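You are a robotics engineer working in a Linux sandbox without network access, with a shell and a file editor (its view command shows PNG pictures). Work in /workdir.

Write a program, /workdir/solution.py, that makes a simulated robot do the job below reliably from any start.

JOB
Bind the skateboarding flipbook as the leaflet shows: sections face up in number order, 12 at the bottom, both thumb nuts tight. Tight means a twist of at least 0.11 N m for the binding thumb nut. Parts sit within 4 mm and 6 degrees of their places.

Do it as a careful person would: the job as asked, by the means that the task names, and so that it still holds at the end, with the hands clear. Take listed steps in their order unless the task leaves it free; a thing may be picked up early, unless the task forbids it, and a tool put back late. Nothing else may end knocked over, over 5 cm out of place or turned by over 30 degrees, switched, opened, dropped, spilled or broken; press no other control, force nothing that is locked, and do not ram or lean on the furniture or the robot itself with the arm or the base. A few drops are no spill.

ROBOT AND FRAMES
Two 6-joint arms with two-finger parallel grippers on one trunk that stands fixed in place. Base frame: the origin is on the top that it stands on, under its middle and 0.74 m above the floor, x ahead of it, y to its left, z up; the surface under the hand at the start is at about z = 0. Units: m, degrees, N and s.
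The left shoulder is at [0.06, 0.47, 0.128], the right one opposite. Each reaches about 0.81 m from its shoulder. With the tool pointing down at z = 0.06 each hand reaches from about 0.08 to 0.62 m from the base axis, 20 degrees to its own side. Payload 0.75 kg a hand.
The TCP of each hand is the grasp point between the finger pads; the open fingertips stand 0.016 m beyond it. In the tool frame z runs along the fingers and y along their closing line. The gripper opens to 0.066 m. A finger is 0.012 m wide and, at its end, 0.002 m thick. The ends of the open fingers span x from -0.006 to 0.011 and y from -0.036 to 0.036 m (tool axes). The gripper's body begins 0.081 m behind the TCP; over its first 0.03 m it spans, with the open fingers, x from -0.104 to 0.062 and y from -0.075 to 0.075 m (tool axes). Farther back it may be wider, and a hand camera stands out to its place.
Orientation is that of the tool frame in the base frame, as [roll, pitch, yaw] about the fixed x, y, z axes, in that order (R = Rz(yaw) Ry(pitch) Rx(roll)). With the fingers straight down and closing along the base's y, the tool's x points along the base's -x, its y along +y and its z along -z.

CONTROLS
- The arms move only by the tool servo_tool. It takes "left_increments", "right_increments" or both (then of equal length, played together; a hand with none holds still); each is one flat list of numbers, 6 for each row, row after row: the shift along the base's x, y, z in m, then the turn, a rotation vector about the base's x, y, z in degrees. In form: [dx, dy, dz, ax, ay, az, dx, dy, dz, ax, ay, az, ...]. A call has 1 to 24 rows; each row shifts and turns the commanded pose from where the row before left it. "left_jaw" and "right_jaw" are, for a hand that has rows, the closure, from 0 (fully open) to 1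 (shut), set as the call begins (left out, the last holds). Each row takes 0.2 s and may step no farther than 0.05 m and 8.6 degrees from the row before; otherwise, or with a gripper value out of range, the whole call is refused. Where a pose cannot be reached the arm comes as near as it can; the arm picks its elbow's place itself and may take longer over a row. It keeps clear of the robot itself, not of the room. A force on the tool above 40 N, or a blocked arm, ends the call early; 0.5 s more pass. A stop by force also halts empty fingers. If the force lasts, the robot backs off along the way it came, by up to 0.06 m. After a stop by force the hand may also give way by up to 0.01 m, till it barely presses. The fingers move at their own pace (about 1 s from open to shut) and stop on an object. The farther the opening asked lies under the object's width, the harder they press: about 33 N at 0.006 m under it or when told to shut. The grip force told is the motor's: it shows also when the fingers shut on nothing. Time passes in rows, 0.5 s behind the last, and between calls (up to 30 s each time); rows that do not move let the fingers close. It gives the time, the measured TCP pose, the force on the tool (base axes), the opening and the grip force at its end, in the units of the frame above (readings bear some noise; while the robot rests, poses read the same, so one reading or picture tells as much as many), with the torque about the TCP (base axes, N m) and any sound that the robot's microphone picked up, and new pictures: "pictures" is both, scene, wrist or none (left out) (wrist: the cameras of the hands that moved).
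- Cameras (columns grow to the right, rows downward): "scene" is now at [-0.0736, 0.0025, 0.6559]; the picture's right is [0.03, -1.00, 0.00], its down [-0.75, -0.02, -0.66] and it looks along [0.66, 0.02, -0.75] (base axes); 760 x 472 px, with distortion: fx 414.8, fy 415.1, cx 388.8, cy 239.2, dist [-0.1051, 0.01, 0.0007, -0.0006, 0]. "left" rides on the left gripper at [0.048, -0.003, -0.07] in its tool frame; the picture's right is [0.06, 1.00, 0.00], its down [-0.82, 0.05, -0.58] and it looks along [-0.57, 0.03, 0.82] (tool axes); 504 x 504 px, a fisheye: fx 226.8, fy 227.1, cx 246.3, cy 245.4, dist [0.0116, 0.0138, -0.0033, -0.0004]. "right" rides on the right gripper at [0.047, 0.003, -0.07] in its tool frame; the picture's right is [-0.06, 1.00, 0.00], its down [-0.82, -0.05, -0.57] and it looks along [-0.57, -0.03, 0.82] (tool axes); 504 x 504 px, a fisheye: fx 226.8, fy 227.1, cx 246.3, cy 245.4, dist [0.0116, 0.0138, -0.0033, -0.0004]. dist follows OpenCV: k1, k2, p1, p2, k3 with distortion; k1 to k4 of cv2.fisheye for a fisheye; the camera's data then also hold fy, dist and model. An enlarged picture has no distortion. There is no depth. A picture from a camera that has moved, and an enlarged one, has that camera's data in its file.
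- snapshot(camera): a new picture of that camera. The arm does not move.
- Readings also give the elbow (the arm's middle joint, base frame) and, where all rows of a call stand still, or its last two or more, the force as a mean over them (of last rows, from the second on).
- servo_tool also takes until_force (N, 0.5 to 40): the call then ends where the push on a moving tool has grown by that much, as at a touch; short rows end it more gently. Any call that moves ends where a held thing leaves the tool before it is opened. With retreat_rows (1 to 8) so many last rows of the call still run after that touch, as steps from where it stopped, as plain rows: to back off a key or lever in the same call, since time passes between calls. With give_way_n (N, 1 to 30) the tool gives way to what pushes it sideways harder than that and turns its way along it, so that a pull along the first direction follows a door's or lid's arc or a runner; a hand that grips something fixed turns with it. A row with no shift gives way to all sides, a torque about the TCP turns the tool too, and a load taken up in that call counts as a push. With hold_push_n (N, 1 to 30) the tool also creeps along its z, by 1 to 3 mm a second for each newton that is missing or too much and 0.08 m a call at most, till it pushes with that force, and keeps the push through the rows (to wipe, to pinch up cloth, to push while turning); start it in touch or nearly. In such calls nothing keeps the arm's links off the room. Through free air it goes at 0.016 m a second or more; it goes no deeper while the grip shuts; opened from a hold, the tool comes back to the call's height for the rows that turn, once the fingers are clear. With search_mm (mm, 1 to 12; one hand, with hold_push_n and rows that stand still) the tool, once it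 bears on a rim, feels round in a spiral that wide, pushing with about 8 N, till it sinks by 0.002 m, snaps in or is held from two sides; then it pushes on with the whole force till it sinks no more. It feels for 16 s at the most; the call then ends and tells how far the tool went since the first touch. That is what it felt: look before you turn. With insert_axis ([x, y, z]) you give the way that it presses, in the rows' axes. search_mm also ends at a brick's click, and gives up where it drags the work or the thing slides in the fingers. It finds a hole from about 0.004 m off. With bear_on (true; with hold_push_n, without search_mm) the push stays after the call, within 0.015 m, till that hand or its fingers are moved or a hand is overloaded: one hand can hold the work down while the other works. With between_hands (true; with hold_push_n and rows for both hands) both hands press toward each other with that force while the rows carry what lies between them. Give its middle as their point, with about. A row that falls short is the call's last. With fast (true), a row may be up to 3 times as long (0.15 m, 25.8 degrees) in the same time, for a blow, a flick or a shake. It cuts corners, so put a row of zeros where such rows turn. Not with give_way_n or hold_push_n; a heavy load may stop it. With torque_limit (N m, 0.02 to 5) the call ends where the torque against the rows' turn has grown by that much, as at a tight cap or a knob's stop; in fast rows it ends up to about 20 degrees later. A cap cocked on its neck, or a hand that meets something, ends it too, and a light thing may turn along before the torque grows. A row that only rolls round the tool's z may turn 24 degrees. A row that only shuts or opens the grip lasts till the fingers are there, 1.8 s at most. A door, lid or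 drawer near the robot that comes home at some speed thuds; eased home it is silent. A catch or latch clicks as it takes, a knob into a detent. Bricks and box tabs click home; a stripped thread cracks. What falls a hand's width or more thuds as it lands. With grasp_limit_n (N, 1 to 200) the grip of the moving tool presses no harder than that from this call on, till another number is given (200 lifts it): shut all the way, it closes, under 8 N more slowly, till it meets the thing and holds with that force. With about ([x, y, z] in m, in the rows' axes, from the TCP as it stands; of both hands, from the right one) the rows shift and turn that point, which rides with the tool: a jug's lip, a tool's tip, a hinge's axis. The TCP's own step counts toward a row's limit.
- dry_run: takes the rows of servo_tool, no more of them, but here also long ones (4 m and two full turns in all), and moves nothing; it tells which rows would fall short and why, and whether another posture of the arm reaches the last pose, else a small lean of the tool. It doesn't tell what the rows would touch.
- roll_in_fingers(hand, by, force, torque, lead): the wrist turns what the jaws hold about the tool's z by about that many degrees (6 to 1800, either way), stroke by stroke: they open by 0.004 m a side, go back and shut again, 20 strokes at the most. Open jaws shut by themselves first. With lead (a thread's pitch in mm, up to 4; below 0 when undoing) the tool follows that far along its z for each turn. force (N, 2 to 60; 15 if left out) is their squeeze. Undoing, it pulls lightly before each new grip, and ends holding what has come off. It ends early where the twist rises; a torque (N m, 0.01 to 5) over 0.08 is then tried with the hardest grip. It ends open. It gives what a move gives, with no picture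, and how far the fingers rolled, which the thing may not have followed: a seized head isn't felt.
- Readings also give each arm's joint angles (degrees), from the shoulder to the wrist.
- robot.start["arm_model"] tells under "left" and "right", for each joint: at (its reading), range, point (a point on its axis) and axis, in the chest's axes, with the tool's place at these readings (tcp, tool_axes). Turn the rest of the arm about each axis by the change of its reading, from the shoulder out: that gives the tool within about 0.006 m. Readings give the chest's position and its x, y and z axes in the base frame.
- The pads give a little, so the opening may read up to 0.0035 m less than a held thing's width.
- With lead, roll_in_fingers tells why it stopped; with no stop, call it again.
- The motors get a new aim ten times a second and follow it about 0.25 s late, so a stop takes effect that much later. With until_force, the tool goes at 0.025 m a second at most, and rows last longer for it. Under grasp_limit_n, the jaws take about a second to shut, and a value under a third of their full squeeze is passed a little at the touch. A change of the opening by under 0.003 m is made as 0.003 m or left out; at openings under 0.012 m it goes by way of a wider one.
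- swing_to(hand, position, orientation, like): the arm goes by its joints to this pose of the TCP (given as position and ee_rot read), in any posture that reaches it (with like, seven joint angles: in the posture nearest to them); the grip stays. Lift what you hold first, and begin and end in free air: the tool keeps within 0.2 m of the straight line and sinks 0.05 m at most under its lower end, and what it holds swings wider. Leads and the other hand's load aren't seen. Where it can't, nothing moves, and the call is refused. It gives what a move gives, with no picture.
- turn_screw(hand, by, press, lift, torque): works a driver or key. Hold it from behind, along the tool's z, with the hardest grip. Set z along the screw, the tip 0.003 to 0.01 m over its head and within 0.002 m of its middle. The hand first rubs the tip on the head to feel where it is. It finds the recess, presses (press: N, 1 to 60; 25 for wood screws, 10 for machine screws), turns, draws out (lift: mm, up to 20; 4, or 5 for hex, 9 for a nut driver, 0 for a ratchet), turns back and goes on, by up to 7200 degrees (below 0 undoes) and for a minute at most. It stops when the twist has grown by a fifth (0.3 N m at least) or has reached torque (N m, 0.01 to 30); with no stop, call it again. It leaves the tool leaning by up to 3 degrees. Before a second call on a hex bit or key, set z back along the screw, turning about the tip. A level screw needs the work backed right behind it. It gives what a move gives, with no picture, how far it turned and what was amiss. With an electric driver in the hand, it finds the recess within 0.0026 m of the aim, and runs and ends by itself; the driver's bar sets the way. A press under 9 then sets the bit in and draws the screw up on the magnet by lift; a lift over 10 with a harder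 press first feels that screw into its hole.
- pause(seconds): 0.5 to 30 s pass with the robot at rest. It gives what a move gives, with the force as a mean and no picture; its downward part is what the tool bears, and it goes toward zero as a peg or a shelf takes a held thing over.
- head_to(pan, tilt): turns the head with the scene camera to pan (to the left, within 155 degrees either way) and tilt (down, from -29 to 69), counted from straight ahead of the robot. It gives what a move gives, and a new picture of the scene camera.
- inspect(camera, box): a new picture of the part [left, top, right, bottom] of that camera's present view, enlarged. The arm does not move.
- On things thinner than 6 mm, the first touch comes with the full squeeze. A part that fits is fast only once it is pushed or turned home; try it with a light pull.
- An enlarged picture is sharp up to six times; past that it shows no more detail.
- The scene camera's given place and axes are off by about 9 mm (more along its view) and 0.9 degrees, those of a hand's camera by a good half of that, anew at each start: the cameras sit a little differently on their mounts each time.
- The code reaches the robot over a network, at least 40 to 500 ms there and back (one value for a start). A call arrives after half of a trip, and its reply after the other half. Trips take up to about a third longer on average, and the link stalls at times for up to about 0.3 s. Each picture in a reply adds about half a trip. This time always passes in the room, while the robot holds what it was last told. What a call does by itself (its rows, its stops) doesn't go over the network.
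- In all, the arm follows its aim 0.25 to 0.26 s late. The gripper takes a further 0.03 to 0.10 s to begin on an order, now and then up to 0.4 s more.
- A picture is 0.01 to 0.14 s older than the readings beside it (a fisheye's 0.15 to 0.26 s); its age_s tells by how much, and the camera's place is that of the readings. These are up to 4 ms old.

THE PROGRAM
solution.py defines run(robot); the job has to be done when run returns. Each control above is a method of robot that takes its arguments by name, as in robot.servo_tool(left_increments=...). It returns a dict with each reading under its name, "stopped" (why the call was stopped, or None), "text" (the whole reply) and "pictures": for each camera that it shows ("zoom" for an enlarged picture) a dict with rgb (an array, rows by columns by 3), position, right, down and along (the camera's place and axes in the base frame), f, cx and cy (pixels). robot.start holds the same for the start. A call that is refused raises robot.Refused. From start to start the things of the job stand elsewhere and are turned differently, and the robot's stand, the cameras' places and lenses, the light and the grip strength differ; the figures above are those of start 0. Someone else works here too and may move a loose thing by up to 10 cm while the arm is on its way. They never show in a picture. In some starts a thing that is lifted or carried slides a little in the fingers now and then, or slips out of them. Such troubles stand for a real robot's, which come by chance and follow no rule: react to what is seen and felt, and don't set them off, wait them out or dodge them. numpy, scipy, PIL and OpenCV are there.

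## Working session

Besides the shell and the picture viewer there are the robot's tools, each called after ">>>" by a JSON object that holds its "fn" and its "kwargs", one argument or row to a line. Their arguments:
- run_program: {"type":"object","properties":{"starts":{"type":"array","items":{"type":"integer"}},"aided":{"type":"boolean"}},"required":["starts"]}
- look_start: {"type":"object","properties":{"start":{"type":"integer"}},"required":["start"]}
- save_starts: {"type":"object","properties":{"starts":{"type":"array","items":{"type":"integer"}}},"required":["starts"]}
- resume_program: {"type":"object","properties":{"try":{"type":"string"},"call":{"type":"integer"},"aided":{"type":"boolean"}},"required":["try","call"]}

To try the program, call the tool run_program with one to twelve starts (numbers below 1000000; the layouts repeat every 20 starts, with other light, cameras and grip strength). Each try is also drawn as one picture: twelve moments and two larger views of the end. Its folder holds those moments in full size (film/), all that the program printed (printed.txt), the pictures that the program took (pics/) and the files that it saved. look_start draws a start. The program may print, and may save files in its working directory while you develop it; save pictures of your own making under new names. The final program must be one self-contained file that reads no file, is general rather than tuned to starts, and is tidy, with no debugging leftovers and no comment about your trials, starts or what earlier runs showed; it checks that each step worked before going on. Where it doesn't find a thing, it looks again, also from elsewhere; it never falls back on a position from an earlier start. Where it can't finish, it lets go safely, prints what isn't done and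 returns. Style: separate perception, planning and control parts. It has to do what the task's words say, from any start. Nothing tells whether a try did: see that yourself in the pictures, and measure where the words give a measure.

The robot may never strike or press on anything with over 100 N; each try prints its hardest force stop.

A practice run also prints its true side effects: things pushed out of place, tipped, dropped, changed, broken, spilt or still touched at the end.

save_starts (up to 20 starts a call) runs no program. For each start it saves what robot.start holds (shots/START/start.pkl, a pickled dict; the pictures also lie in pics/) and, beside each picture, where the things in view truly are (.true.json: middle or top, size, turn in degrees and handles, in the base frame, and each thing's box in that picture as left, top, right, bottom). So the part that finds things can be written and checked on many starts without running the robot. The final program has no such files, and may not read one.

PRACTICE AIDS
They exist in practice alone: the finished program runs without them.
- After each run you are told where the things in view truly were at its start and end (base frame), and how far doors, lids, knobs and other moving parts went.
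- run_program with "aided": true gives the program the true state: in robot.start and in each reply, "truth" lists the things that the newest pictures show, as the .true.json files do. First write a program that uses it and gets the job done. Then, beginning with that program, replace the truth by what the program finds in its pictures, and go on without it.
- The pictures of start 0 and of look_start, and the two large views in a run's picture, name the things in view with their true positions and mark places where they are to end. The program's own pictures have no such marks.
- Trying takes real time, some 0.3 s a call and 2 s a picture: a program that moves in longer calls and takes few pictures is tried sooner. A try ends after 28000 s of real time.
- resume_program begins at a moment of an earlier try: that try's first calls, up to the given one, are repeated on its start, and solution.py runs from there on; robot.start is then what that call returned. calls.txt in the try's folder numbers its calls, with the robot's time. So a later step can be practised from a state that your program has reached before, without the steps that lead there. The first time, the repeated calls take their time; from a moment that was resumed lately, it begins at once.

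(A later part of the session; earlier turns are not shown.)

```bash
cd /workdir && awk '/^== nut/{n++} n>=2' runs/032_start74/log.txt | grep -vE "^  (tips|File)" | sed -E 's/\(\[0\.[0-9]+, 0\.[0-9]+, 0\.06\], -?[0-9.]+, ([0-9]+)\)$/bar \1/' | cut -c1-200 | head -120
```

```text
== nut left [-1. -0.  0.] 626 860.9
  nut 0.6 [250.69  23.67  18.98] [ 0.34 -0.  ] [-0.02 -2.16 40.89]
nuts [[271.89 -39.33  22.  ]
 [250.77  24.02  22.  ]]
== nut right [-0.97  0.26  0.  ] 637 873.8
  nut 0.9 [270.38 -36.08  22.27] [-0.17 -0.01] [ 2.49  0.7  33.78]
  nut 0.88 [270.69 -36.95  21.28] [-0.11  0.04] [-1.12 -1.34 20.33]
  nut 0.91 [270.88 -36.36  21.67] [-0.13  0.14] [ 0.46 -0.32 21.14]
down [-0.22 -0.04 -0.15  0.    0.18 -0.07]
  nut 0.95 [271.16 -37.06 106.83] [-0.07  0.6 ] [-1.23 -0.08  4.71]
post [0.5  3.19 0.  ]
  nut 0.95 [197.1   34.87  98.97] [-0.69 -0.11] [-1.18 -0.06  4.57]
on [ 0.82 -0.29  0.06 -0.02  0.14  0.05] [([0.266, 0.025, 0.016], -25.0, 180), ([0.19, 0.042, 0.073], 52.0, 2)]
pressed [ 0.66 -0.35  0.25  0.34 -0.06  0.15] [([0.266, 0.025, 0.016], -25.0, 180), ([0.19, 0.042, 0.073], 52.0, 1)]
  nut 0.91 [175.65  40.75  77.64] [-0.72 -0.59] [ 3.32 -3.35 30.86]
around 678 [ 1.09 -0.02  1.57] [([0.191, 0.042, 0.073], 52.0, 0)] ([0.209, 0.043, 0.059], 90.0, 180)
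  turned 240 False [] [ 0.02  0.07 -0.01  0.07  0.02  0.08  0.04  0.02  0.03  0.06] z [2.6 1.8] [0.8, -2.4, 9.2]
  nut 0.88 [175.41  41.    77.25] [-0.67 -0.65] [-0.32 -1.08 29.46]
around 702 [ 0.7  -0.6  -1.72] [([0.191, 0.043, 0.072], 173.0, 0)] ([0.209, 0.043, 0.059], 90.0, 180)
  turned 240 False [] [0.05 0.07 0.06 0.06 0.04 0.03 0.04 0.05 0.04 0.05] z [4.7 3.5] [0.8, -1.7, 10.8]
  nut 0.9 [175.55  40.91  76.81] [-0.95 -1.01] [ 0.04 -0.18 30.46]
around 725 [ 0.45 -0.56 -0.05] [([0.191, 0.043, 0.072], -77.0, 0)] ([0.209, 0.043, 0.059], 90.0, 180)
  turned 240 False [] [0.   0.03 0.04 0.07 0.08 0.05 0.06 0.07 0.03 0.04] z [4.3 3.3] [0.6, -5.3, 13.6]
  nut 0.91 [175.43  40.9   76.32] [-0.46 -0.41] [-0.31 -1.16 29.11]
around 748 [ 0.33  0.85 -0.15] [([0.191, 0.043, 0.071], 56.0, 0)] ([0.209, 0.043, 0.059], 90.0, 180)
  turned 240 False [] [0.06 0.07 0.05 0.04 0.05 0.09 0.06 0.03 0.07 0.06] z [4.2 2.9] [1.8, -4.9, 11.9]
  nut 0.95 [175.88  40.32  75.9 ] [-0.93 -0.73] [ 1.66 -1.28 28.23]
around 771 [-0.    0.73  0.15] [([0.191, 0.042, 0.071], -171.0, 0)] ([0.21, 0.042, 0.059], 90.0, 180)
  turned 240 False [] [0.1  0.08 0.06 0.05 0.08 0.05 0.04 0.08 0.05 0.05] z [4.  1.9] [0.8, -0.9, 9.9]
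  nut 0.9 [175.76  40.56  75.18] [-0.62 -0.36] [ 0.61 -0.48 30.95]
around 795 [-0.01 -0.38 -0.87] [([0.191, 0.042, 0.07], -35.0, 0)] ([0.21, 0.042, 0.059], 90.0, 180)
  turned 240 False [] [0.05 0.04 0.05 0.06 0.05 0.08 0.09 0.04 0.04 0.05] z [5.2 3.3] [0.1, -2.8, 13.1]
  nut 0.93 [175.84  41.15  74.34] [-1.02 -1.07] [ 0.21 -1.08 29.95]
around 817 [ 0.45  0.28 -0.25] [([0.191, 0.043, 0.07], 101.0, 0)] bar 180
  turned 240 False [] [0.04 0.07 0.03 0.06 0.02 0.09 0.02 0.05 0.03 0.01] z [4.5 2.8] [1.8, -4.9, 10.0]
  nut 0.9 [175.91  40.52  74.61] [-0.48 -0.19] [ 1.18 -1.4  31.64]
around 840 [-0.1  -0.78  0.4 ] [([0.191, 0.042, 0.069], -125.0, 0)] bar 180
  turned 240 False [] [0.08 0.06 0.06 0.02 0.05 0.06 0.05 0.06 0.06 0.07] z [3.9 2. ] [0.7, -5.7, 15.0]
  nut 0.83 [175.85  41.14  73.06] [-0.71 -0.67] [-1.41 -0.54 31.92]
around 862 [ 0.52  0.75 -0.97] [([0.191, 0.043, 0.069], 10.0, 0)] bar 180
  turned 240 False [] [0.08 0.04 0.06 0.09 0.04 0.04 0.07 0.01 0.07 0.06] z [5.2 3.2] [1.0, -4.1, 14.6]
  nut 0.9 [176.63  40.35  73.8 ] [-0.62 -0.34] [ 1.53 -1.23 28.83]
around 884 [-0.04 -0.55  1.34] [([0.192, 0.042, 0.068], 146.0, 0)] bar 180
  turned 74 True [0.08 0.09 0.09 0.14 0.08 0.11 0.12 0.15 0.15 0.16] [0.04 0.06 0.09 0.04 0.04 0.07 0.01 0.07 0.06 0.18] z [2.1 2. ] [0.0, 1.8, 6.2]
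  nut 0.83 [176.47  41.62  72.25] [-0.46 -0.28] [-0.75  1.12 27.17]
around 906 [-0.3   0.92 -1.21] [([0.192, 0.043, 0.068], 89.0, 0)] bar 180
  turned 35 True [ 0.17  0.09  0.01 -0.02  0.03  0.18  0.19] [0.04 0.06 0.09 0.04 0.04 0.07 0.01 0.07 0.06 0.18] z [5.1 3.8] [1.4, -2.7, 9.2]
  nut 0.83 [176.57  41.29  72.64] [-0.64 -0.51] [ 0.22  0.24 26.59]
TWIST [([0.266, 0.025, 0.016], -25.0, 180), ([0.192, 0.043, 0.068], 84.0, 0)] bar 180
STATE 920
== nut left [-1. -0.  0.] 921 1272.3
  nut 0.64 [249.84  23.8   21.81] [ 0.43 -0.09] [-3.18 -1.16 37.28]
nuts [[250.56  23.65  22.  ]]
== nut left [-1. -0.  0.] 929 1281.7
  nut 0.64 [250.51  23.63  18.85] [ 0.29 -0.04] [-3.79 -0.6  38.96]
nuts [[250.72  24.39  22.  ]]
== nut left [ 1. -0.  0.] 937 1288.6
  nut 0.62 [249.96  24.39  19.62] [-0.26 -0.08] [ 1.94  1.94 39.35]
nuts [[249.96  24.46  22.  ]]
== nut right [-1.  0.  0.] 951 1314.3
  nut 0.59 [250.42  27.    21.21] [ 0.26 -0.05] [-0.29 -0.33 36.49]
nuts [[250.78  26.81  22.  ]]
== nut left [-0.98 -0.    0.17] 966 1332.4
  nut 0.78 [252.27  23.96  16.12] [-0.1  -0.03] [-7.32 -2.06 44.47]
  nut 0.74 [250.72  23.82  20.56] [0.56 0.1 ] [ 0.19  0.53 17.27]
  nut 0.74 [250.29  23.84  20.71] [0.53 0.03] [-1.72  1.08 22.09]
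down [ 0.85 -0.38  0.41 -0.63 -0.21 -0.32]
  nut 0.78 [250.99  23.94 103.46] [ 4.83 -0.19] [-2.72  0.07  9.1 ]
FAULT ('nut carry',)
SLIPPED 981 [([0.263, 0.026, 0.016], -21.0, 180), ([0.192, 0.043, 0.068], 84.0, 0)]
nuts [[246.99  23.75  22.  ]]
== nut left [-0.98 -0.    0.17] 990 1362.9
  nut 0.9 [248.02  24.36  19.3 ] [ 0.71 -0.01] [-6.89  0.77 39.53]
  nut 0.74 [247.4   24.18  21.27] [ 0.53 -0.12] [-1.28  0.38 18.39]
down [ 0.46 -0.53 -0.27 -0.24 -0.32 -0.2 ]
  nut 0.88 [247.23  25.89 103.  ] [ 4.66 -0.78] [-1.62  0.07  9.6 ]
post [ 0.86 -0.16  0.  ]
  nut 0.9 [233.11  43.94  97.86] [ 0.33 -0.26] [-1.34  0.04  9.1 ]
on [-0.19  0.15 -2.3   0.04  0.08 -0.16] [([0.228, 0.042, 0.077], -23.0, 175), ([0.192, 0.043, 0.068], 84.0, 0)]
pressed [ 0.73 -0.97  2.68 -0.37 -0.09 -0.05] [([0.227, 0.043, 0.072], -23.0, 175), ([0.192, 0.043, 0.068], 84.0, 0)]
  nut 0.83 [213.66  41.5   70.51] [2.72 4.47] [-0.64  0.59 34.25]
around 1029 [ 1.07 -0.1   0.12] [([0.229, 0.042, 0.068], -25.0, 180), ([0.192, 0.043, 0.068], 84.0, 0)] bar 180
  turned 246 False [] [0.08 0.08 0.12 0.08 0.07 0.1  0.07 0.09 0.09] z [3.5 0.4] [0.9, -5.4, 13.4]
  nut 0.84 [214.12  43.05  70.28] [6.45 9.29] [-2.79 -0.15 33.46]
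around 1065 [ 0.81  0.73 -0.9 ] [([0.228, 0.043, 0.068], 101.0, 180), ([0.191, 0.043, 0.068], 84.0, 0)] bar 180
  turned 240 False [] [0.1  0.07 0.05 0.05 0.1  0.11 0.06 0.1  0.06 0.09] z [3.9 0.3] [1.6, -4.1, 10.1]
  nut 0.79 [214.76  42.12  70.31] [3.84 5.27] [ 0.43 -1.61 29.57]
around 1092 [ 0.1   1.58 -2.56] [([0.229, 0.043, 0.068], -118.0, 180), ([0.192, 0.043, 0.068], 84.0, 0)] bar 180
  nut 0.84 [214.82  42.03  70.45] [3.87 5.55] [-0.34 -1.11 28.02]
around 1101 [ 0.45  1.68 -1.19] [([0.229, 0.043, 0.068], -118.0, 180), ([0.192, 0.043, 0.068], 84.0, 0)] bar 180
  nut 0.83 [214.68  42.08  71.01] [3.64 5.55] [-0.05  0.77 28.52]
around 1112 [-0.67 -0.18  0.82] [([0.229, 0.043, 0.068], -118.0, 180), ([0.192, 0.043, 0.068], 84.0, 0)] bar 180
  turned 240 False [] [0.03 0.09 0.07 0.08 0.1  0.09 0.05 0.08 0.02 0.07] z [2.6 0.3] [1.3, -4.3, 14.0]
  nut 0.84 [214.83  42.53  69.66] [6.4  9.47] [-1.16  0.   34.  ]
around 1135 [ 0.55 -0.95  0.64] [([0.229, 0.042, 0.068], 17.0, 180), ([0.192, 0.043, 0.068], 84.0, 0)] bar 180
  turned 240 False [] [0.09 0.1  0.1  0.08 0.11 0.08 0.1  0.11 0.08 0.15] z [3.2 0.3] [0.2, -2.4, 12.2]
  nut 0.84 [214.38  42.8   70.25] [5.29 7.55] [-0.43 -0.24 32.85]
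around 1157 [ 1.32 -0.7   2.72] [([0.229, 0.043, 0.068], 152.0, 180), ([0.191, 0.043, 0.068], 84.0, 0)] bar 180
  nut 0.79 [214.05  42.56  70.59] [3.56 5.06] [ 1.87 -1.59 27.92]
around 1167 [-0.22 -0.33  0.22] [([0.229, 0.043, 0.068], 152.0, 180), ([0.191, 0.043, 0.068], 84.0, 0)] bar 180
  turned 246 False [] [0.15 0.1  0.1  0.1  0.07 0.12 0.13 0.08 0.1  0.09] z [3.9 0.2] [0.6, -3.8, 11.3]
  nut 0.81 [214.12  42.28  70.6 ] [3.69 5.48] [ 0.99 -0.44 30.36]
around 1205 [0.06 0.16 1.13] [([0.229, 0.043, 0.068], -79.0, 180), ([0.192, 0.043, 0.068], 84.0, 0)] bar 180
  TOO LOW or halted
  turned 216 False [] [0.1  0.09 0.05 0.13 0.05 0.1  0.11 0.05 0.08 0.09] z [2.5 0.4] [2.5, -4.5, 11.2]
  nut 0.78 [214.89  42.27  70.19] [3.18 4.72] [ 1.78 -1.32 28.55]
around 1230 [-0.56  0.93 -1.27] [([0.229, 0.043, 0.068], 86.0, 180), ([0.192, 0.043, 0.068], 84.0, 0)] bar 180
  turned 240 False [] [0.07 0.07 0.1  0.04 0.09 0.04 0.1  0.07 0.09 0.09] z [4.8 1.4] [2.0, -5.4, 11.8]
  nut 0.83 [215.06  42.39  69.65] [5.87 8.75] [ 1.37 -0.85 31.17]
around 1258 [-0.73 -0.55 -0.21] [([0.229, 0.043, 0.068], -163.0, 180), ([0.192, 0.043, 0.068], 84.0, 0)] bar 180
  turned 240 False [] [0.11 0.05 0.09 0.11 0.11 0.12 0.08 0.13 0.1  0.07] z [3.6 0.2] [1.0, -5.7, 14.3]
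  nut 0.84 [215.27  42.83  70.25] [6.6  9.93] [ 1.47 -0.94 32.02]
around 1291 [ 0.12  1.06 -0.78] [([0.229, 0.043, 0.068], -27.0, 180), ([0.192, 0.043, 0.068], 84.0, 0)] bar 180
  turned 240 False [] [0.11 0.07 0.07 0.07 0.09 0.07 0.08 0.14 0.08 0.05] z [4.2 0.9] [-0.3, 1.6, 6.8]
  nut 0.83 [214.48  42.46  70.54] [3.81 5.41] [ 1.57 -0.67 32.12]
around 1318 [-0.89  1.51 -2.28] [([0.229, 0.043, 0.068], 108.0, 180), ([0.192, 0.043, 0.068], 84.0, 0)] bar 180
  nut 0.83 [214.45  42.14  70.65] [3.46 5.03] [ 1.35 -1.39 27.54]
around 1337 [-0.01  1.87 -1.8 ] [([0.229, 0.043, 0.068], 108.0, 180), ([0.192, 0.043, 0.068], 84.0, 0)] bar 180
  nut 0.83 [214.14  42.45  71.05] [3.69 5.15] [ 2.82 -2.74 26.76]
around 1350 [ 0.6   0.21 -0.85] [([0.229, 0.043, 0.068], 108.0, 180), ([0.192, 0.043, 0.068], 84.0, 0)] bar 180
```

```bash
cd /workdir; ls; wc -l src/*.py; cat mk.sh; ls runs | tail -20
```

```text
an1.pkl
an1.py
an10.py
an11.py
an12.py
an13.py
an14.py
an2.pkl
an2.py
an3.py
an4.py
an5.pkl
an5.py
an6.py
an7.py
an8.py
an9.py
cam.py
devall.py
digits.pkl
e1.py
e2.py
e3.py
e3lib.py
e4.py
e5.py
ev.sh
gt.py
kin.py
lib0.py
mk.sh
mkres.sh
mos.py
n1.py
n2.py
n3.py
n4.py
n5.py
n6.py
n7.py
o1.py
o10.py
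o11.py
o12.py
o13.py
o14.py
o15.py
o2.py
o3.py
o4.py
o5.py
o6.py
o7.py
o8.py
o9.py
old
pics
runs
shots
solution.py
src
start0
t1.py
t2.py
v1.py
v2.py
v3.py
v4.py
v5.py
v6.py
v7.py
v8.py
v9.py
   151 src/a_geometry.py
    70 src/b_kinematics.py
   213 src/c_control.py
   213 src/d_edges.py
    73 src/dev.py
   206 src/e_survey.py
   142 src/f_close.py
   138 src/g2_arms.py
   122 src/g_plan.py
   450 src/h_job.py
     1 src/state.py
    19 src/x1.py
    28 src/x2.py
  1826 total
#!/bin/bash
cd /workdir/src && cat a_geometry.py b_kinematics.py c_control.py d_edges.py e_survey.py f_close.py g_plan.py g2_arms.py h_job.py dev.py "$@" > ../solution.py
027_start64
027_start65
027_start66
027_start67
027_start68
027_start69
027_start70
027_start71
032_start107
032_start138
032_start162
032_start60
032_start72
032_start73
032_start74
032_start75
032_start76
032_start77
032_start78
032_start79
```

```bash
cd /workdir; cat src/h_job.py
```

```text
# ---------------------------------------------------------------- the job

class Part:
    def __init__(self, name, shape, number=None):
        self.name, self.shape, self.number = name, shape, number
        self.home = self.pose = None  # as it was laid out on its pad, and where it was last

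    @property
    def at_home(self):
        shift = self.pose.outer(self.shape.middle) - self.home.outer(self.shape.middle)
        return aside(shift) < 20 * MM and abs(shift[2]) < 4 * MM and self.pose.tilt < 4


class Scene:
    """What is known of the things on the table, and the looking that keeps it true."""

    def __init__(self, robot, arms):
        self.head, self.arms = Head(robot), arms
        self.loose = [Part(f"section {n}", SECTION, n) for n in reversed(NUMBERS)]  # in the order of binding
        self.loose += [Part("front cover", COVER), Part("spine bar", BAR)]
        self.nuts, self.pads, self.jig = [], None, None
        self.posts = {}  # as each hand sees them
        self.stack_top = JIG_FLOOR

    def survey(self):
        """Finds the jig and all the parts with the head."""
        self.arms.park()
        if not any(self.read_layout(view) for view in self.head.overviews()):
            raise Unfinished("the jig and the parts aren't all to be seen")
        for part in self.loose:
            part.home = part.pose
        self.pads = np.vstack([footprint(part.home.moved(-Z * part.shape.thickness), part.shape, -5 * MM) for part in self.loose])

    def read_layout(self, view):
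        head, rough = self.head, view.parts(SECTION)
        if len(rough) != len(NUMBERS):
            return False
        cameras = [head.look_closely(pose.outer(SECTION.middle)) for pose in rough]
        view = head.straighten(cameras, rough)
        better, jig = view.parts(SECTION), view.jig()
        if jig is None or len(better) != len(rough):
            return False
        poses = [head.measure(camera, min(better, key=lambda other: aside(other.p - pose.p)), SECTION, 0.01)
                 for camera, pose in zip(cameras, rough)]
        scores = np.array([read_number(camera, pose) for camera, pose in zip(cameras, poses)])
        for found, number in zip(*linear_sum_assignment(-scores[:, ::-1])):
            self.loose[number].pose = poses[found]
        self.jig = level([*jig.outer(-SECTION.middle)[:2], POST_TOP], np.median([pose.yaw for pose in poses]))
        for part in self.loose[len(NUMBERS):]:
            found = view.parts(part.shape) or view.strays(part.shape, self.outlines(part), 1)
            if not found:
                return False
            pose = level([*found[0].p[:2], PAD_TOP + part.shape.thickness], found[0].yaw)
            part.pose = head.measure(head.look_closely(pose.outer(part.shape.middle)), pose, part.shape, 0.01)
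        self.nuts = self.free_nuts(view)
        return True

    def calibrate(self, hand):
        """Learns where a hand and its camera truly are from views of the sections, and finds the posts."""
        sections = [part.pose for part in self.loose if part.shape is SECTION]
        sightings, mounts = [], []
        self.arms.park(but=hand)
        views = calibration_poses(hand, np.mean([pose.outer(SECTION.middle) for pose in sections], 0))
        for pose in views + [pose.moved([-0.02, 0.02, 0.02]) for pose in views]:
            hand.travel(pose, rest=2)
            camera = hand.look()
            mount, agreed = locate_fingers(camera)
            if agreed > 0.8:
                mounts.append(hand.told_mount.to(mount))
            place = locate_camera(camera, sections)
            if place is not None:
                sightings.append((camera.q, place))
            if len(sightings) >= len(views) and len(mounts) > 2:
                break
        if len(sightings) < 3 or not mounts:
            raise Unfinished(f"the {hand.side} hand's camera can't be calibrated")
        hand.chain, hand.mount = fit_arm(hand, sightings, hand.told_mount.moved(*np.split(np.median(mounts, 0), 2)))
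        for shift in np.array([[0, -20, 25], [10, 0, 35], [-10, -35, 45]]) * MM:
            hand.travel(grip_pose(hand, self.jig.moved(shift)), rest=2)
            self.posts[hand] = find_posts(hand.look_closely(self.jig.p), self.jig, 20 * MM)
            if self.posts[hand] is not None:
                log("posts", hand.side, self.jig.to(self.posts[hand]) / UNITS)
                return
        raise Unfinished("the posts aren't to be seen")

    def place_for(self, hand, part):
        """A part's pose on top of the stack."""
        return self.posts[hand].moved(Z * (self.stack_top + part.shape.thickness - POST_TOP))

    def outlines(self, but):
        """The corners of the jig, the stack and the other loose parts."""
        book = [self.jig.moved(Z * (z - POST_TOP)).outer(SECTION.corners(border))
                for z, border in ((PAD_TOP, 14 * MM), (self.stack_top, 4 * MM))]
        return book + [part.pose.outer(part.shape.corners(3 * MM)) for part in self.loose if part.pose and part is not but]

    def obstacles(self, but=None):
        """Points on top of what is in the way of the fingers."""
        points = [self.pads, self.jig.outer(HOLES)]
        points += [footprint(part.pose, part.shape, 0) for part in self.loose if part is not but]
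        points += [footprint(self.jig.moved(Z * (z - POST_TOP)), SECTION, border) for z, border in ((JIG_RIM, 10 * MM), (self.stack_top, 0))]
        return np.vstack(points + [nut + grid(*[around(7, 7)] * 2, 0) * MM for nut in self.nuts])

    def guesses(self, part):
        """Where a part may be: where it was last, else wherever the head sees its like."""
        yield level(part.pose.p, part.pose.yaw)
        self.arms.park()
        for view in self.head.overviews():
            yield from [spine_ahead(self.head.look_closely(pose.outer(part.shape.middle)), pose, part.shape)
                        for pose in view.strays(part.shape, self.outlines(part), 2)]
            self.arms.park()

    def seek(self, part):
        """Finds a part anew. Returns the hand that saw it."""
        for guess in self.guesses(part):
            above = level([*guess.p[:2], POST_TOP], guess.yaw)
            try:
                hand, lean = self.arms.choose(part_grips(self.arms.hands, above, above), lambda *grip: [viewing_pose(*grip, above)])
            except Unfinished:
                continue
            self.arms.hover(hand, viewing_pose(hand, lean, above), opening=FULL_OPENING)
            heights = [5 * MM, 13 * MM, 21 * MM]
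            if aside(guess.outer(part.shape.middle) - self.jig.outer(SECTION.middle)) < 100 * MM:
                heights += list(np.arange(JIG_RIM, POST_TOP + 8 * MM, 8 * MM))
            camera = hand.look()
            keep("seek", camera, guess=guess, name=part.name, heights=heights, truth=tr(part.name))
            log("SEEK", part.name, guess.outer(part.shape.middle) / MM, round(guess.yaw), tr(part.name))
            pose = seek_lying(camera, guess, part, heights)
            if pose is not None:
                part.pose = pose
                return hand
        raise Unfinished(f"the {part.name} is nowhere to be seen face up")

    def free_nuts(self, view):
        """The tops of the nuts that lie on the mat or on the book."""
        tops = []
        for pixel in (view.camera.project(place) for place in view.nuts()):
            high = view.camera.on_plane(pixel, self.stack_top + NUT_HEIGHT / 2)
            if not (np.abs(self.jig.inner(high) - SECTION.middle) < SECTION.corners()[0] - SECTION.middle)[:2].all():
                tops.append(view.camera.on_plane(pixel, MAT_TOP + 0.7 * NUT_HEIGHT) + Z * 0.3 * NUT_HEIGHT)
            elif aside(self.jig.outer(HOLES) - high).min() > 15 * MM:
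                tops.append(high + Z * (NUT_HEIGHT / 2 - BAR.thickness))
        log("nuts", np.array(tops) / MM)
        return tops

    def seek_nuts(self, hand, count):
        """Finds so many loose nuts anew: from where a hand is, else with the head."""
        camera = hand.look()
        keep("nuts", camera)
        self.nuts = self.free_nuts(TopView(camera, hand.pose.p, (0.18, 0.18)))
        if len(self.nuts) < count:
            self.arms.park()
            for view in self.head.overviews():
                self.nuts = max(self.nuts, self.free_nuts(view), key=len)
                if len(self.nuts) >= count:
                    break


class Stacker:
    """Threads the flat parts over the posts."""

    def __init__(self, arms, scene):
        self.arms, self.scene = arms, scene

    def stack(self, part):
        scene, failed_picks = self.scene, 0
        watch.held = part.name  # dev
        for _ in range(10):
            at_home, threaded = part.at_home, False
            hand, *grip = self.choose_grip(part, failed_picks) if at_home else self.choose_stray_grip(part, failed_picks)
            log("==", part.name, hand.side, grip[0] if at_home else ("STRAY", part.pose.inner(grip[0].p) / MM), watch.n, watch.clock)
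            try:
                if not at_home:
                    failed_picks = 0 if self.bring_home(hand, *grip, part) else failed_picks + 1
                elif self.pick(hand, *grip, part):
                    threaded = self.thread(hand, part)
                else:
                    failed_picks += 1
            except Slipped:
                part.pose = hand.load
                log("SLIPPED", watch.n, part.pose.p / MM, tr(part.name))
            self.arms.let_go(hand, FULL_OPENING)
            if threaded:
                hand.hold()
                part.pose = scene.place_for(hand, part)
                camera = hand.look()
                keep("done", camera, name=part.name, posts=scene.posts[hand], top=scene.stack_top)
                threaded = lies_in_place(camera, part.pose, part)
            if not threaded:
                log("FAILED", hand.opening, tr(part.name))
                holes = scene.posts[scene.seek(part)].inner(part.pose.outer(HOLES))
                threaded = aside(holes - HOLES).max() < 3.5 * MM and holes[:, 2].max() < -MM
            if threaded:
                log("done", tr(part.name))
                scene.loose.remove(part)
                scene.stack_top += part.shape.thickness
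                return
        raise Unfinished(f"the {part.name} won't go over the posts")

    def choose_grip(self, part, skip):
        pose, jig = level(part.pose.p, part.pose.yaw), self.scene.jig

        def poses_of(hand, lean):
            return way_between(grip_pose(hand, pose, lean), at_height(grip_pose(hand, jig, lean), JIG_FLOOR))

        return self.arms.choose(part_grips(self.arms.hands, pose, jig), poses_of, skip)

    def choose_stray_grip(self, part, skip):
        choices = stray_grips(self.arms.hands, part, self.scene.obstacles(but=part))
        return self.arms.choose(choices, lambda _, grip, release: way_between(grip, release), skip)

    def bring_home(self, hand, grip, release, part):
        """Lays a stray part back on its pad, where the fingers can get round it. Returns whether it was taken."""
        clear = at_height(grip, part.pose.outer(part.shape.corners())[:, 2].max() + 6 * MM)
        self.arms.hover(hand, clear.moved(Z * 20 * MM), opening=FULL_OPENING)
        hand.settle(clear, MM)
        if not self.arms.take(hand, part.pose, grip, PART_WIDTH * aside(part.pose.R[:, 0]), 15):
            return False
        self.arms.let_go(hand, FULL_OPENING, release)
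        part.pose = part.home
        return True

    def pick(self, hand, lean, part):
        """Takes a part up from its pad. Returns whether it is in the hand."""
        part.pose = level(part.pose.p, part.pose.yaw)
        self.arms.hover(hand, grip_pose(hand, part.pose, lean).moved(Z * 35 * MM), opening=FULL_OPENING)
        for look in range(4):
            camera = hand.look()
            pose = fit_lying(camera, part.pose, part.shape)
            if pose is None:
                keep("absent", camera, part=part.pose, name=part.name)
                return False
            log("card", part.pose.to(pose) / UNITS)
            part.pose, grip = pose, grip_pose(hand, pose, lean, part.shape.grip_depth)
            clear = at_height(grip, pose.p[2] + 4 * MM)
            if np.linalg.norm(hand.miss(clear)[:3]) > 3 * MM or aside(hand.miss(clear)) > 1.8 * MM:
                hand.settle(clear, 1.2 * MM)
            else:
                break
        return part.at_home and self.arms.take(hand, part.pose, grip, PART_WIDTH, 15)

    @staticmethod
    def check_load(hand, part, closely=True):
        """Finds the held part anew in the fingers. Returns the picture, or None if it isn't found."""
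        camera = hand.look_closely(hand.load.p) if closely else hand.look()
        keep("look", camera, held=hand.held, name=part.name)
        held = fit_held(camera, hand.held, part.shape) or fit_held(camera, hand.held, part.shape, 12, 36)
        hand.held = held or hand.held
        return held and camera

    def thread(self, hand, part):
        """Lowers a held part over the posts and lets it go. Returns whether it came so far."""
        scene, shape, taken = self.scene, part.shape, hand.held

        def tool_for(clearance, back=0.0):
            return scene.posts[hand] @ Pose([0, -back, shape.thickness + clearance]) @ hand.held.inverse()

        def well_held(camera):
            return camera is not None and np.linalg.norm(taken.to(hand.held)[3:]) < 16

        if not well_held(self.check_load(hand, part, closely=False)):
            return False
        fault("carry", hand)  # dev
        self.arms.hover(hand, tool_for(20 * MM, 22 * MM))
        for _ in range(5):
            hand.approach(tool_for(5 * MM, 22 * MM))
            fault("beside", hand)  # dev
            camera = self.check_load(hand, part)
            if not well_held(camera):
                return False
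            known, posts = scene.posts[hand], find_posts(camera, scene.posts[hand], 5 * MM)
            if posts is not None and abs(posts.p[2] - known.p[2]) < 3 * MM:
                log("posts", known.to(posts) / UNITS, posts.p / MM)
                scene.posts[hand] = level(posts.p + Z * 0.6 * (known.p - posts.p), posts.yaw)
            hand.travel(tool_for(14 * MM), rest=0)
            fault("over", hand)  # dev
            down = tool_for(-4.5 * MM)
            down = at_height(down, max(finger_height(down), scene.stack_top - 1.5 * MM))
            if hand.close_in(tool_for(3 * MM), down, 0.5 * MM, 2 * MM) < np.inf:
                log("on", hand.miss(down) / UNITS, hand.reply[hand.side + "_contact_force"])
                if self.check_load(hand, part) is None:
                    return False
                sunk = scene.posts[hand].p[2] + shape.thickness - hand.load.outer(HOLES)[:, 2]
                log("sunk", sunk / MM, tr(part.name))
                if sunk.mean() > 2.3 * MM and sunk.min() > 1.8 * MM:
                    low = min(finger_height(hand.pose), max(JIG_RIM - 2 * MM, scene.stack_top))
                    hand.sink(at_height(hand.pose, low), 0)
                    hand.hold(4, opening=FULL_OPENING)
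                    return True
            log("RETRY")
            hand.travel(hand.pose.moved(Z * 20 * MM), step=6 * MM)
            hand.regain_aim()
            hand.travel(tool_for(20 * MM, 22 * MM), rest=0)
        return False


class Fastener:
    """Screws the thumb nuts onto the posts."""

    def __init__(self, arms, scene):
        self.arms, self.scene = arms, scene
        self.bare = list(HOLES)  # the posts without a tight nut

    def fasten(self):
        scene, hole, hand = self.scene, self.bare[0], self.arms.hands[0]
        watch.held = None  # dev
        for attempt in range(6):
            if scene.nuts:
                hand, mounted = self.bring_nut(scene.nuts.pop(attempt % len(scene.nuts)), hole, attempt)
                if mounted and self.tighten(hole):
                    del self.bare[0]
                    return
            scene.seek_nuts(hand, len(self.bare))
        raise Unfinished("no nut could be set on a post")

    @staticmethod
    def see_nut(hand, guess, reach=6, rise=4.5, tilt=10):
        camera = hand.look_closely(guess.p, 60)
        keep("nut", camera, guess=guess)
        return fit_nut(camera, guess, reach, rise, tilt)

    def bring_nut(self, top, hole, attempt):
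        """Takes a nut to a post. Returns the hand, and whether the nut left it there."""
        scene, post = self.scene, self.scene.jig.outer(hole)
        obstacles = scene.obstacles()
        choices = nut_grips(self.arms.hands, top, post, obstacles[obstacles[:, 2] > top[2] - NUT_HEIGHT + 2 * MM])

        def poses_of(hand, axes):
            return way_between(nut_grip_pose(top, axes), nut_grip_pose(post + Z * NUT_HEIGHT, axes))

        hand, axes = self.arms.choose(choices, poses_of, attempt // 2)
        log("== nut", hand.side, axes[:, 0], watch.n, watch.clock)
        try:
            mounted = self.pick(hand, axes, top, 9 if attempt else 0.5) and self.set_on_post(hand, hole)
        except Slipped:
            log("SLIPPED", watch.n, watch.nuts)
            mounted = aside(hand.load.p - post) < 10 * MM
        self.arms.let_go(hand, NUT_OPENING)
        return hand, mounted

    def pick(self, hand, axes, top, rise):
        """Takes a nut up whose height is known to within so many millimetres. Returns whether it is in the hand."""
        self.arms.hover(hand, nut_grip_pose(top, axes).moved(Z * 30 * MM), opening=NUT_OPENING + 4 * MM)
        for reach in (12, 3, 3, 3):
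            nut = self.see_nut(hand, level(top), reach, min(rise, reach), 0.3)
            if nut is None:
                return False
            top, grip = nut.p, nut_grip_pose(nut.p, axes)
            clear = at_height(grip, top[2] + 4 * MM)
            if np.linalg.norm(hand.miss(clear)[:3]) > 3 * MM or aside(hand.miss(clear)) > 1.3 * MM:
                hand.settle(clear, 0.8 * MM)
            else:
                break
        return self.arms.take(hand, nut, grip, NUT_WIDTH, 20)

    def check_load(self, hand):
        """Finds the held nut anew in the fingers. Returns whether it is found."""
        nut = self.see_nut(hand, hand.load) or self.see_nut(hand, hand.load, 9, 9, 25)
        hand.held = hand.pose.inverse() @ nut if nut else hand.held
        return nut is not None

    def set_on_post(self, hand, hole):
        """Sets the held nut on a post, whose thread catches it, and lets go. Returns whether it came so far."""
        post = self.scene.posts[hand].outer(hole)

        def tool_for(clearance, back=0.0):
            tool = level(post + Z * (NUT_HEIGHT + clearance), hand.load.yaw) @ hand.held.inverse()
            return tool.moved(-back * unit(tool.R[:, 0] * [1, 1, 0]))

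        if not self.check_load(hand):
            return False
        fault("nut carry", hand)  # dev
        self.arms.hover(hand, tool_for(22 * MM, 20 * MM))
        for back, clearance in np.array([[20, 8], [26, 14], [20, 8], [16, 20]]) * MM:
            hand.approach(tool_for(clearance, back))
            fault("nut beside", hand)  # dev
            camera = hand.look_closely(post, 90)
            keep("post", camera, post=level(post))
            tip = find_post(camera, post, 5 * MM)
            log("post", tip is not None and (tip - post) / MM)
            if not self.check_load(hand):
                return False
            if tip is None:
                continue
            post = tip
            hand.travel(tool_for(22 * MM), rest=0)
            over = tool_for(8 * MM)
            if hand.close_in(over, over.moved(-Z * 7.5 * MM), 0.5 * MM, 0) < np.inf:
                log("on", hand.miss(over.moved(-Z * 8 * MM)) / UNITS, watch.nuts)
                hand.play([hand.aim + 0.8 * PRESS] * 4)
                log("pressed", hand.miss(over.moved(-Z * 8 * MM)) / UNITS, watch.nuts)
                hand.play([hand.aim - 0.8 * PRESS] * 2)
                hand.hold(2, opening=NUT_OPENING)
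                return True
        return False

    def tighten(self, hole):
        """Turns the nut on a post down till two strokes in a row find it tight. Returns False if there is none."""
        def top_for(hand):
            return self.scene.posts[hand].outer(hole) + Z * NUT_HEIGHT

        def poses_of(hand):
            grip = driving_pose(hand, top_for(hand))
            return [aloft(grip), grip.moved(-Z * 5 * MM)]

        hands = sorted(self.arms.hands, key=lambda hand: -reach_to_spare(hand, poses_of(hand)))
        hand, = self.arms.choose([(hand,) for hand in hands], poses_of)
        driver, top, tops, unseen = NutDriver(hand), top_for(hand), [], 0
        self.arms.hover(hand, driving_pose(hand, top).moved(Z * 22 * MM), opening=NUT_OPENING)
        for _ in range(45):
            nut = self.see_nut(hand, level(top))
            unseen = unseen + 1 if nut is None else 0
            if unseen > 2:
                return False
            if nut is None:
                hand.travel(driving_pose(hand, top).moved(np.array([0, 0, 22]) * MM + (-1) ** unseen * 6 * MM * np.ones(3)), rest=2)
                continue
            if driver.stops > 1 and nut.tilt < 2.5:
                log("TWIST", watch.nuts, tr("spine bar"))
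                return True
            if nut.tilt < 2.5 or not tops:
                tops.append(nut.p)
            top = np.r_[np.median(tops[-5:], 0)[:2], np.median(tops[-3:], 0)[2]]
            driver.stroke(top)
        raise Unfinished("a nut doesn't come tight")


def run(robot):
    watch(robot)  # dev
    arms = Arms(robot)
    scene = Scene(robot, arms)
    stacker, fastener = Stacker(arms, scene), Fastener(arms, scene)
    try:
        scene.survey()
        for hand in arms.hands:
            scene.calibrate(hand)
        while scene.loose:
            save_state(arms, scene, fastener)  # dev
            stacker.stack(scene.loose[0])
        while fastener.bare:
            save_state(arms, scene, fastener)  # dev
            fastener.fasten()
    except (Unfinished, robot.Refused) as error:
        missing = [part.name for part in scene.loose] + ["thumb nut"] * len(fastener.bare)
        print(f"Stopped: {error}. Not bound: {', '.join(missing)}.")
        for hand in arms.hands:
            if hand.held_width:
                arms.let_go(hand, min(hand.held_width + 10 * MM, FULL_OPENING))
    finally:  # dev
        dump()  # dev
    arms.park()
```

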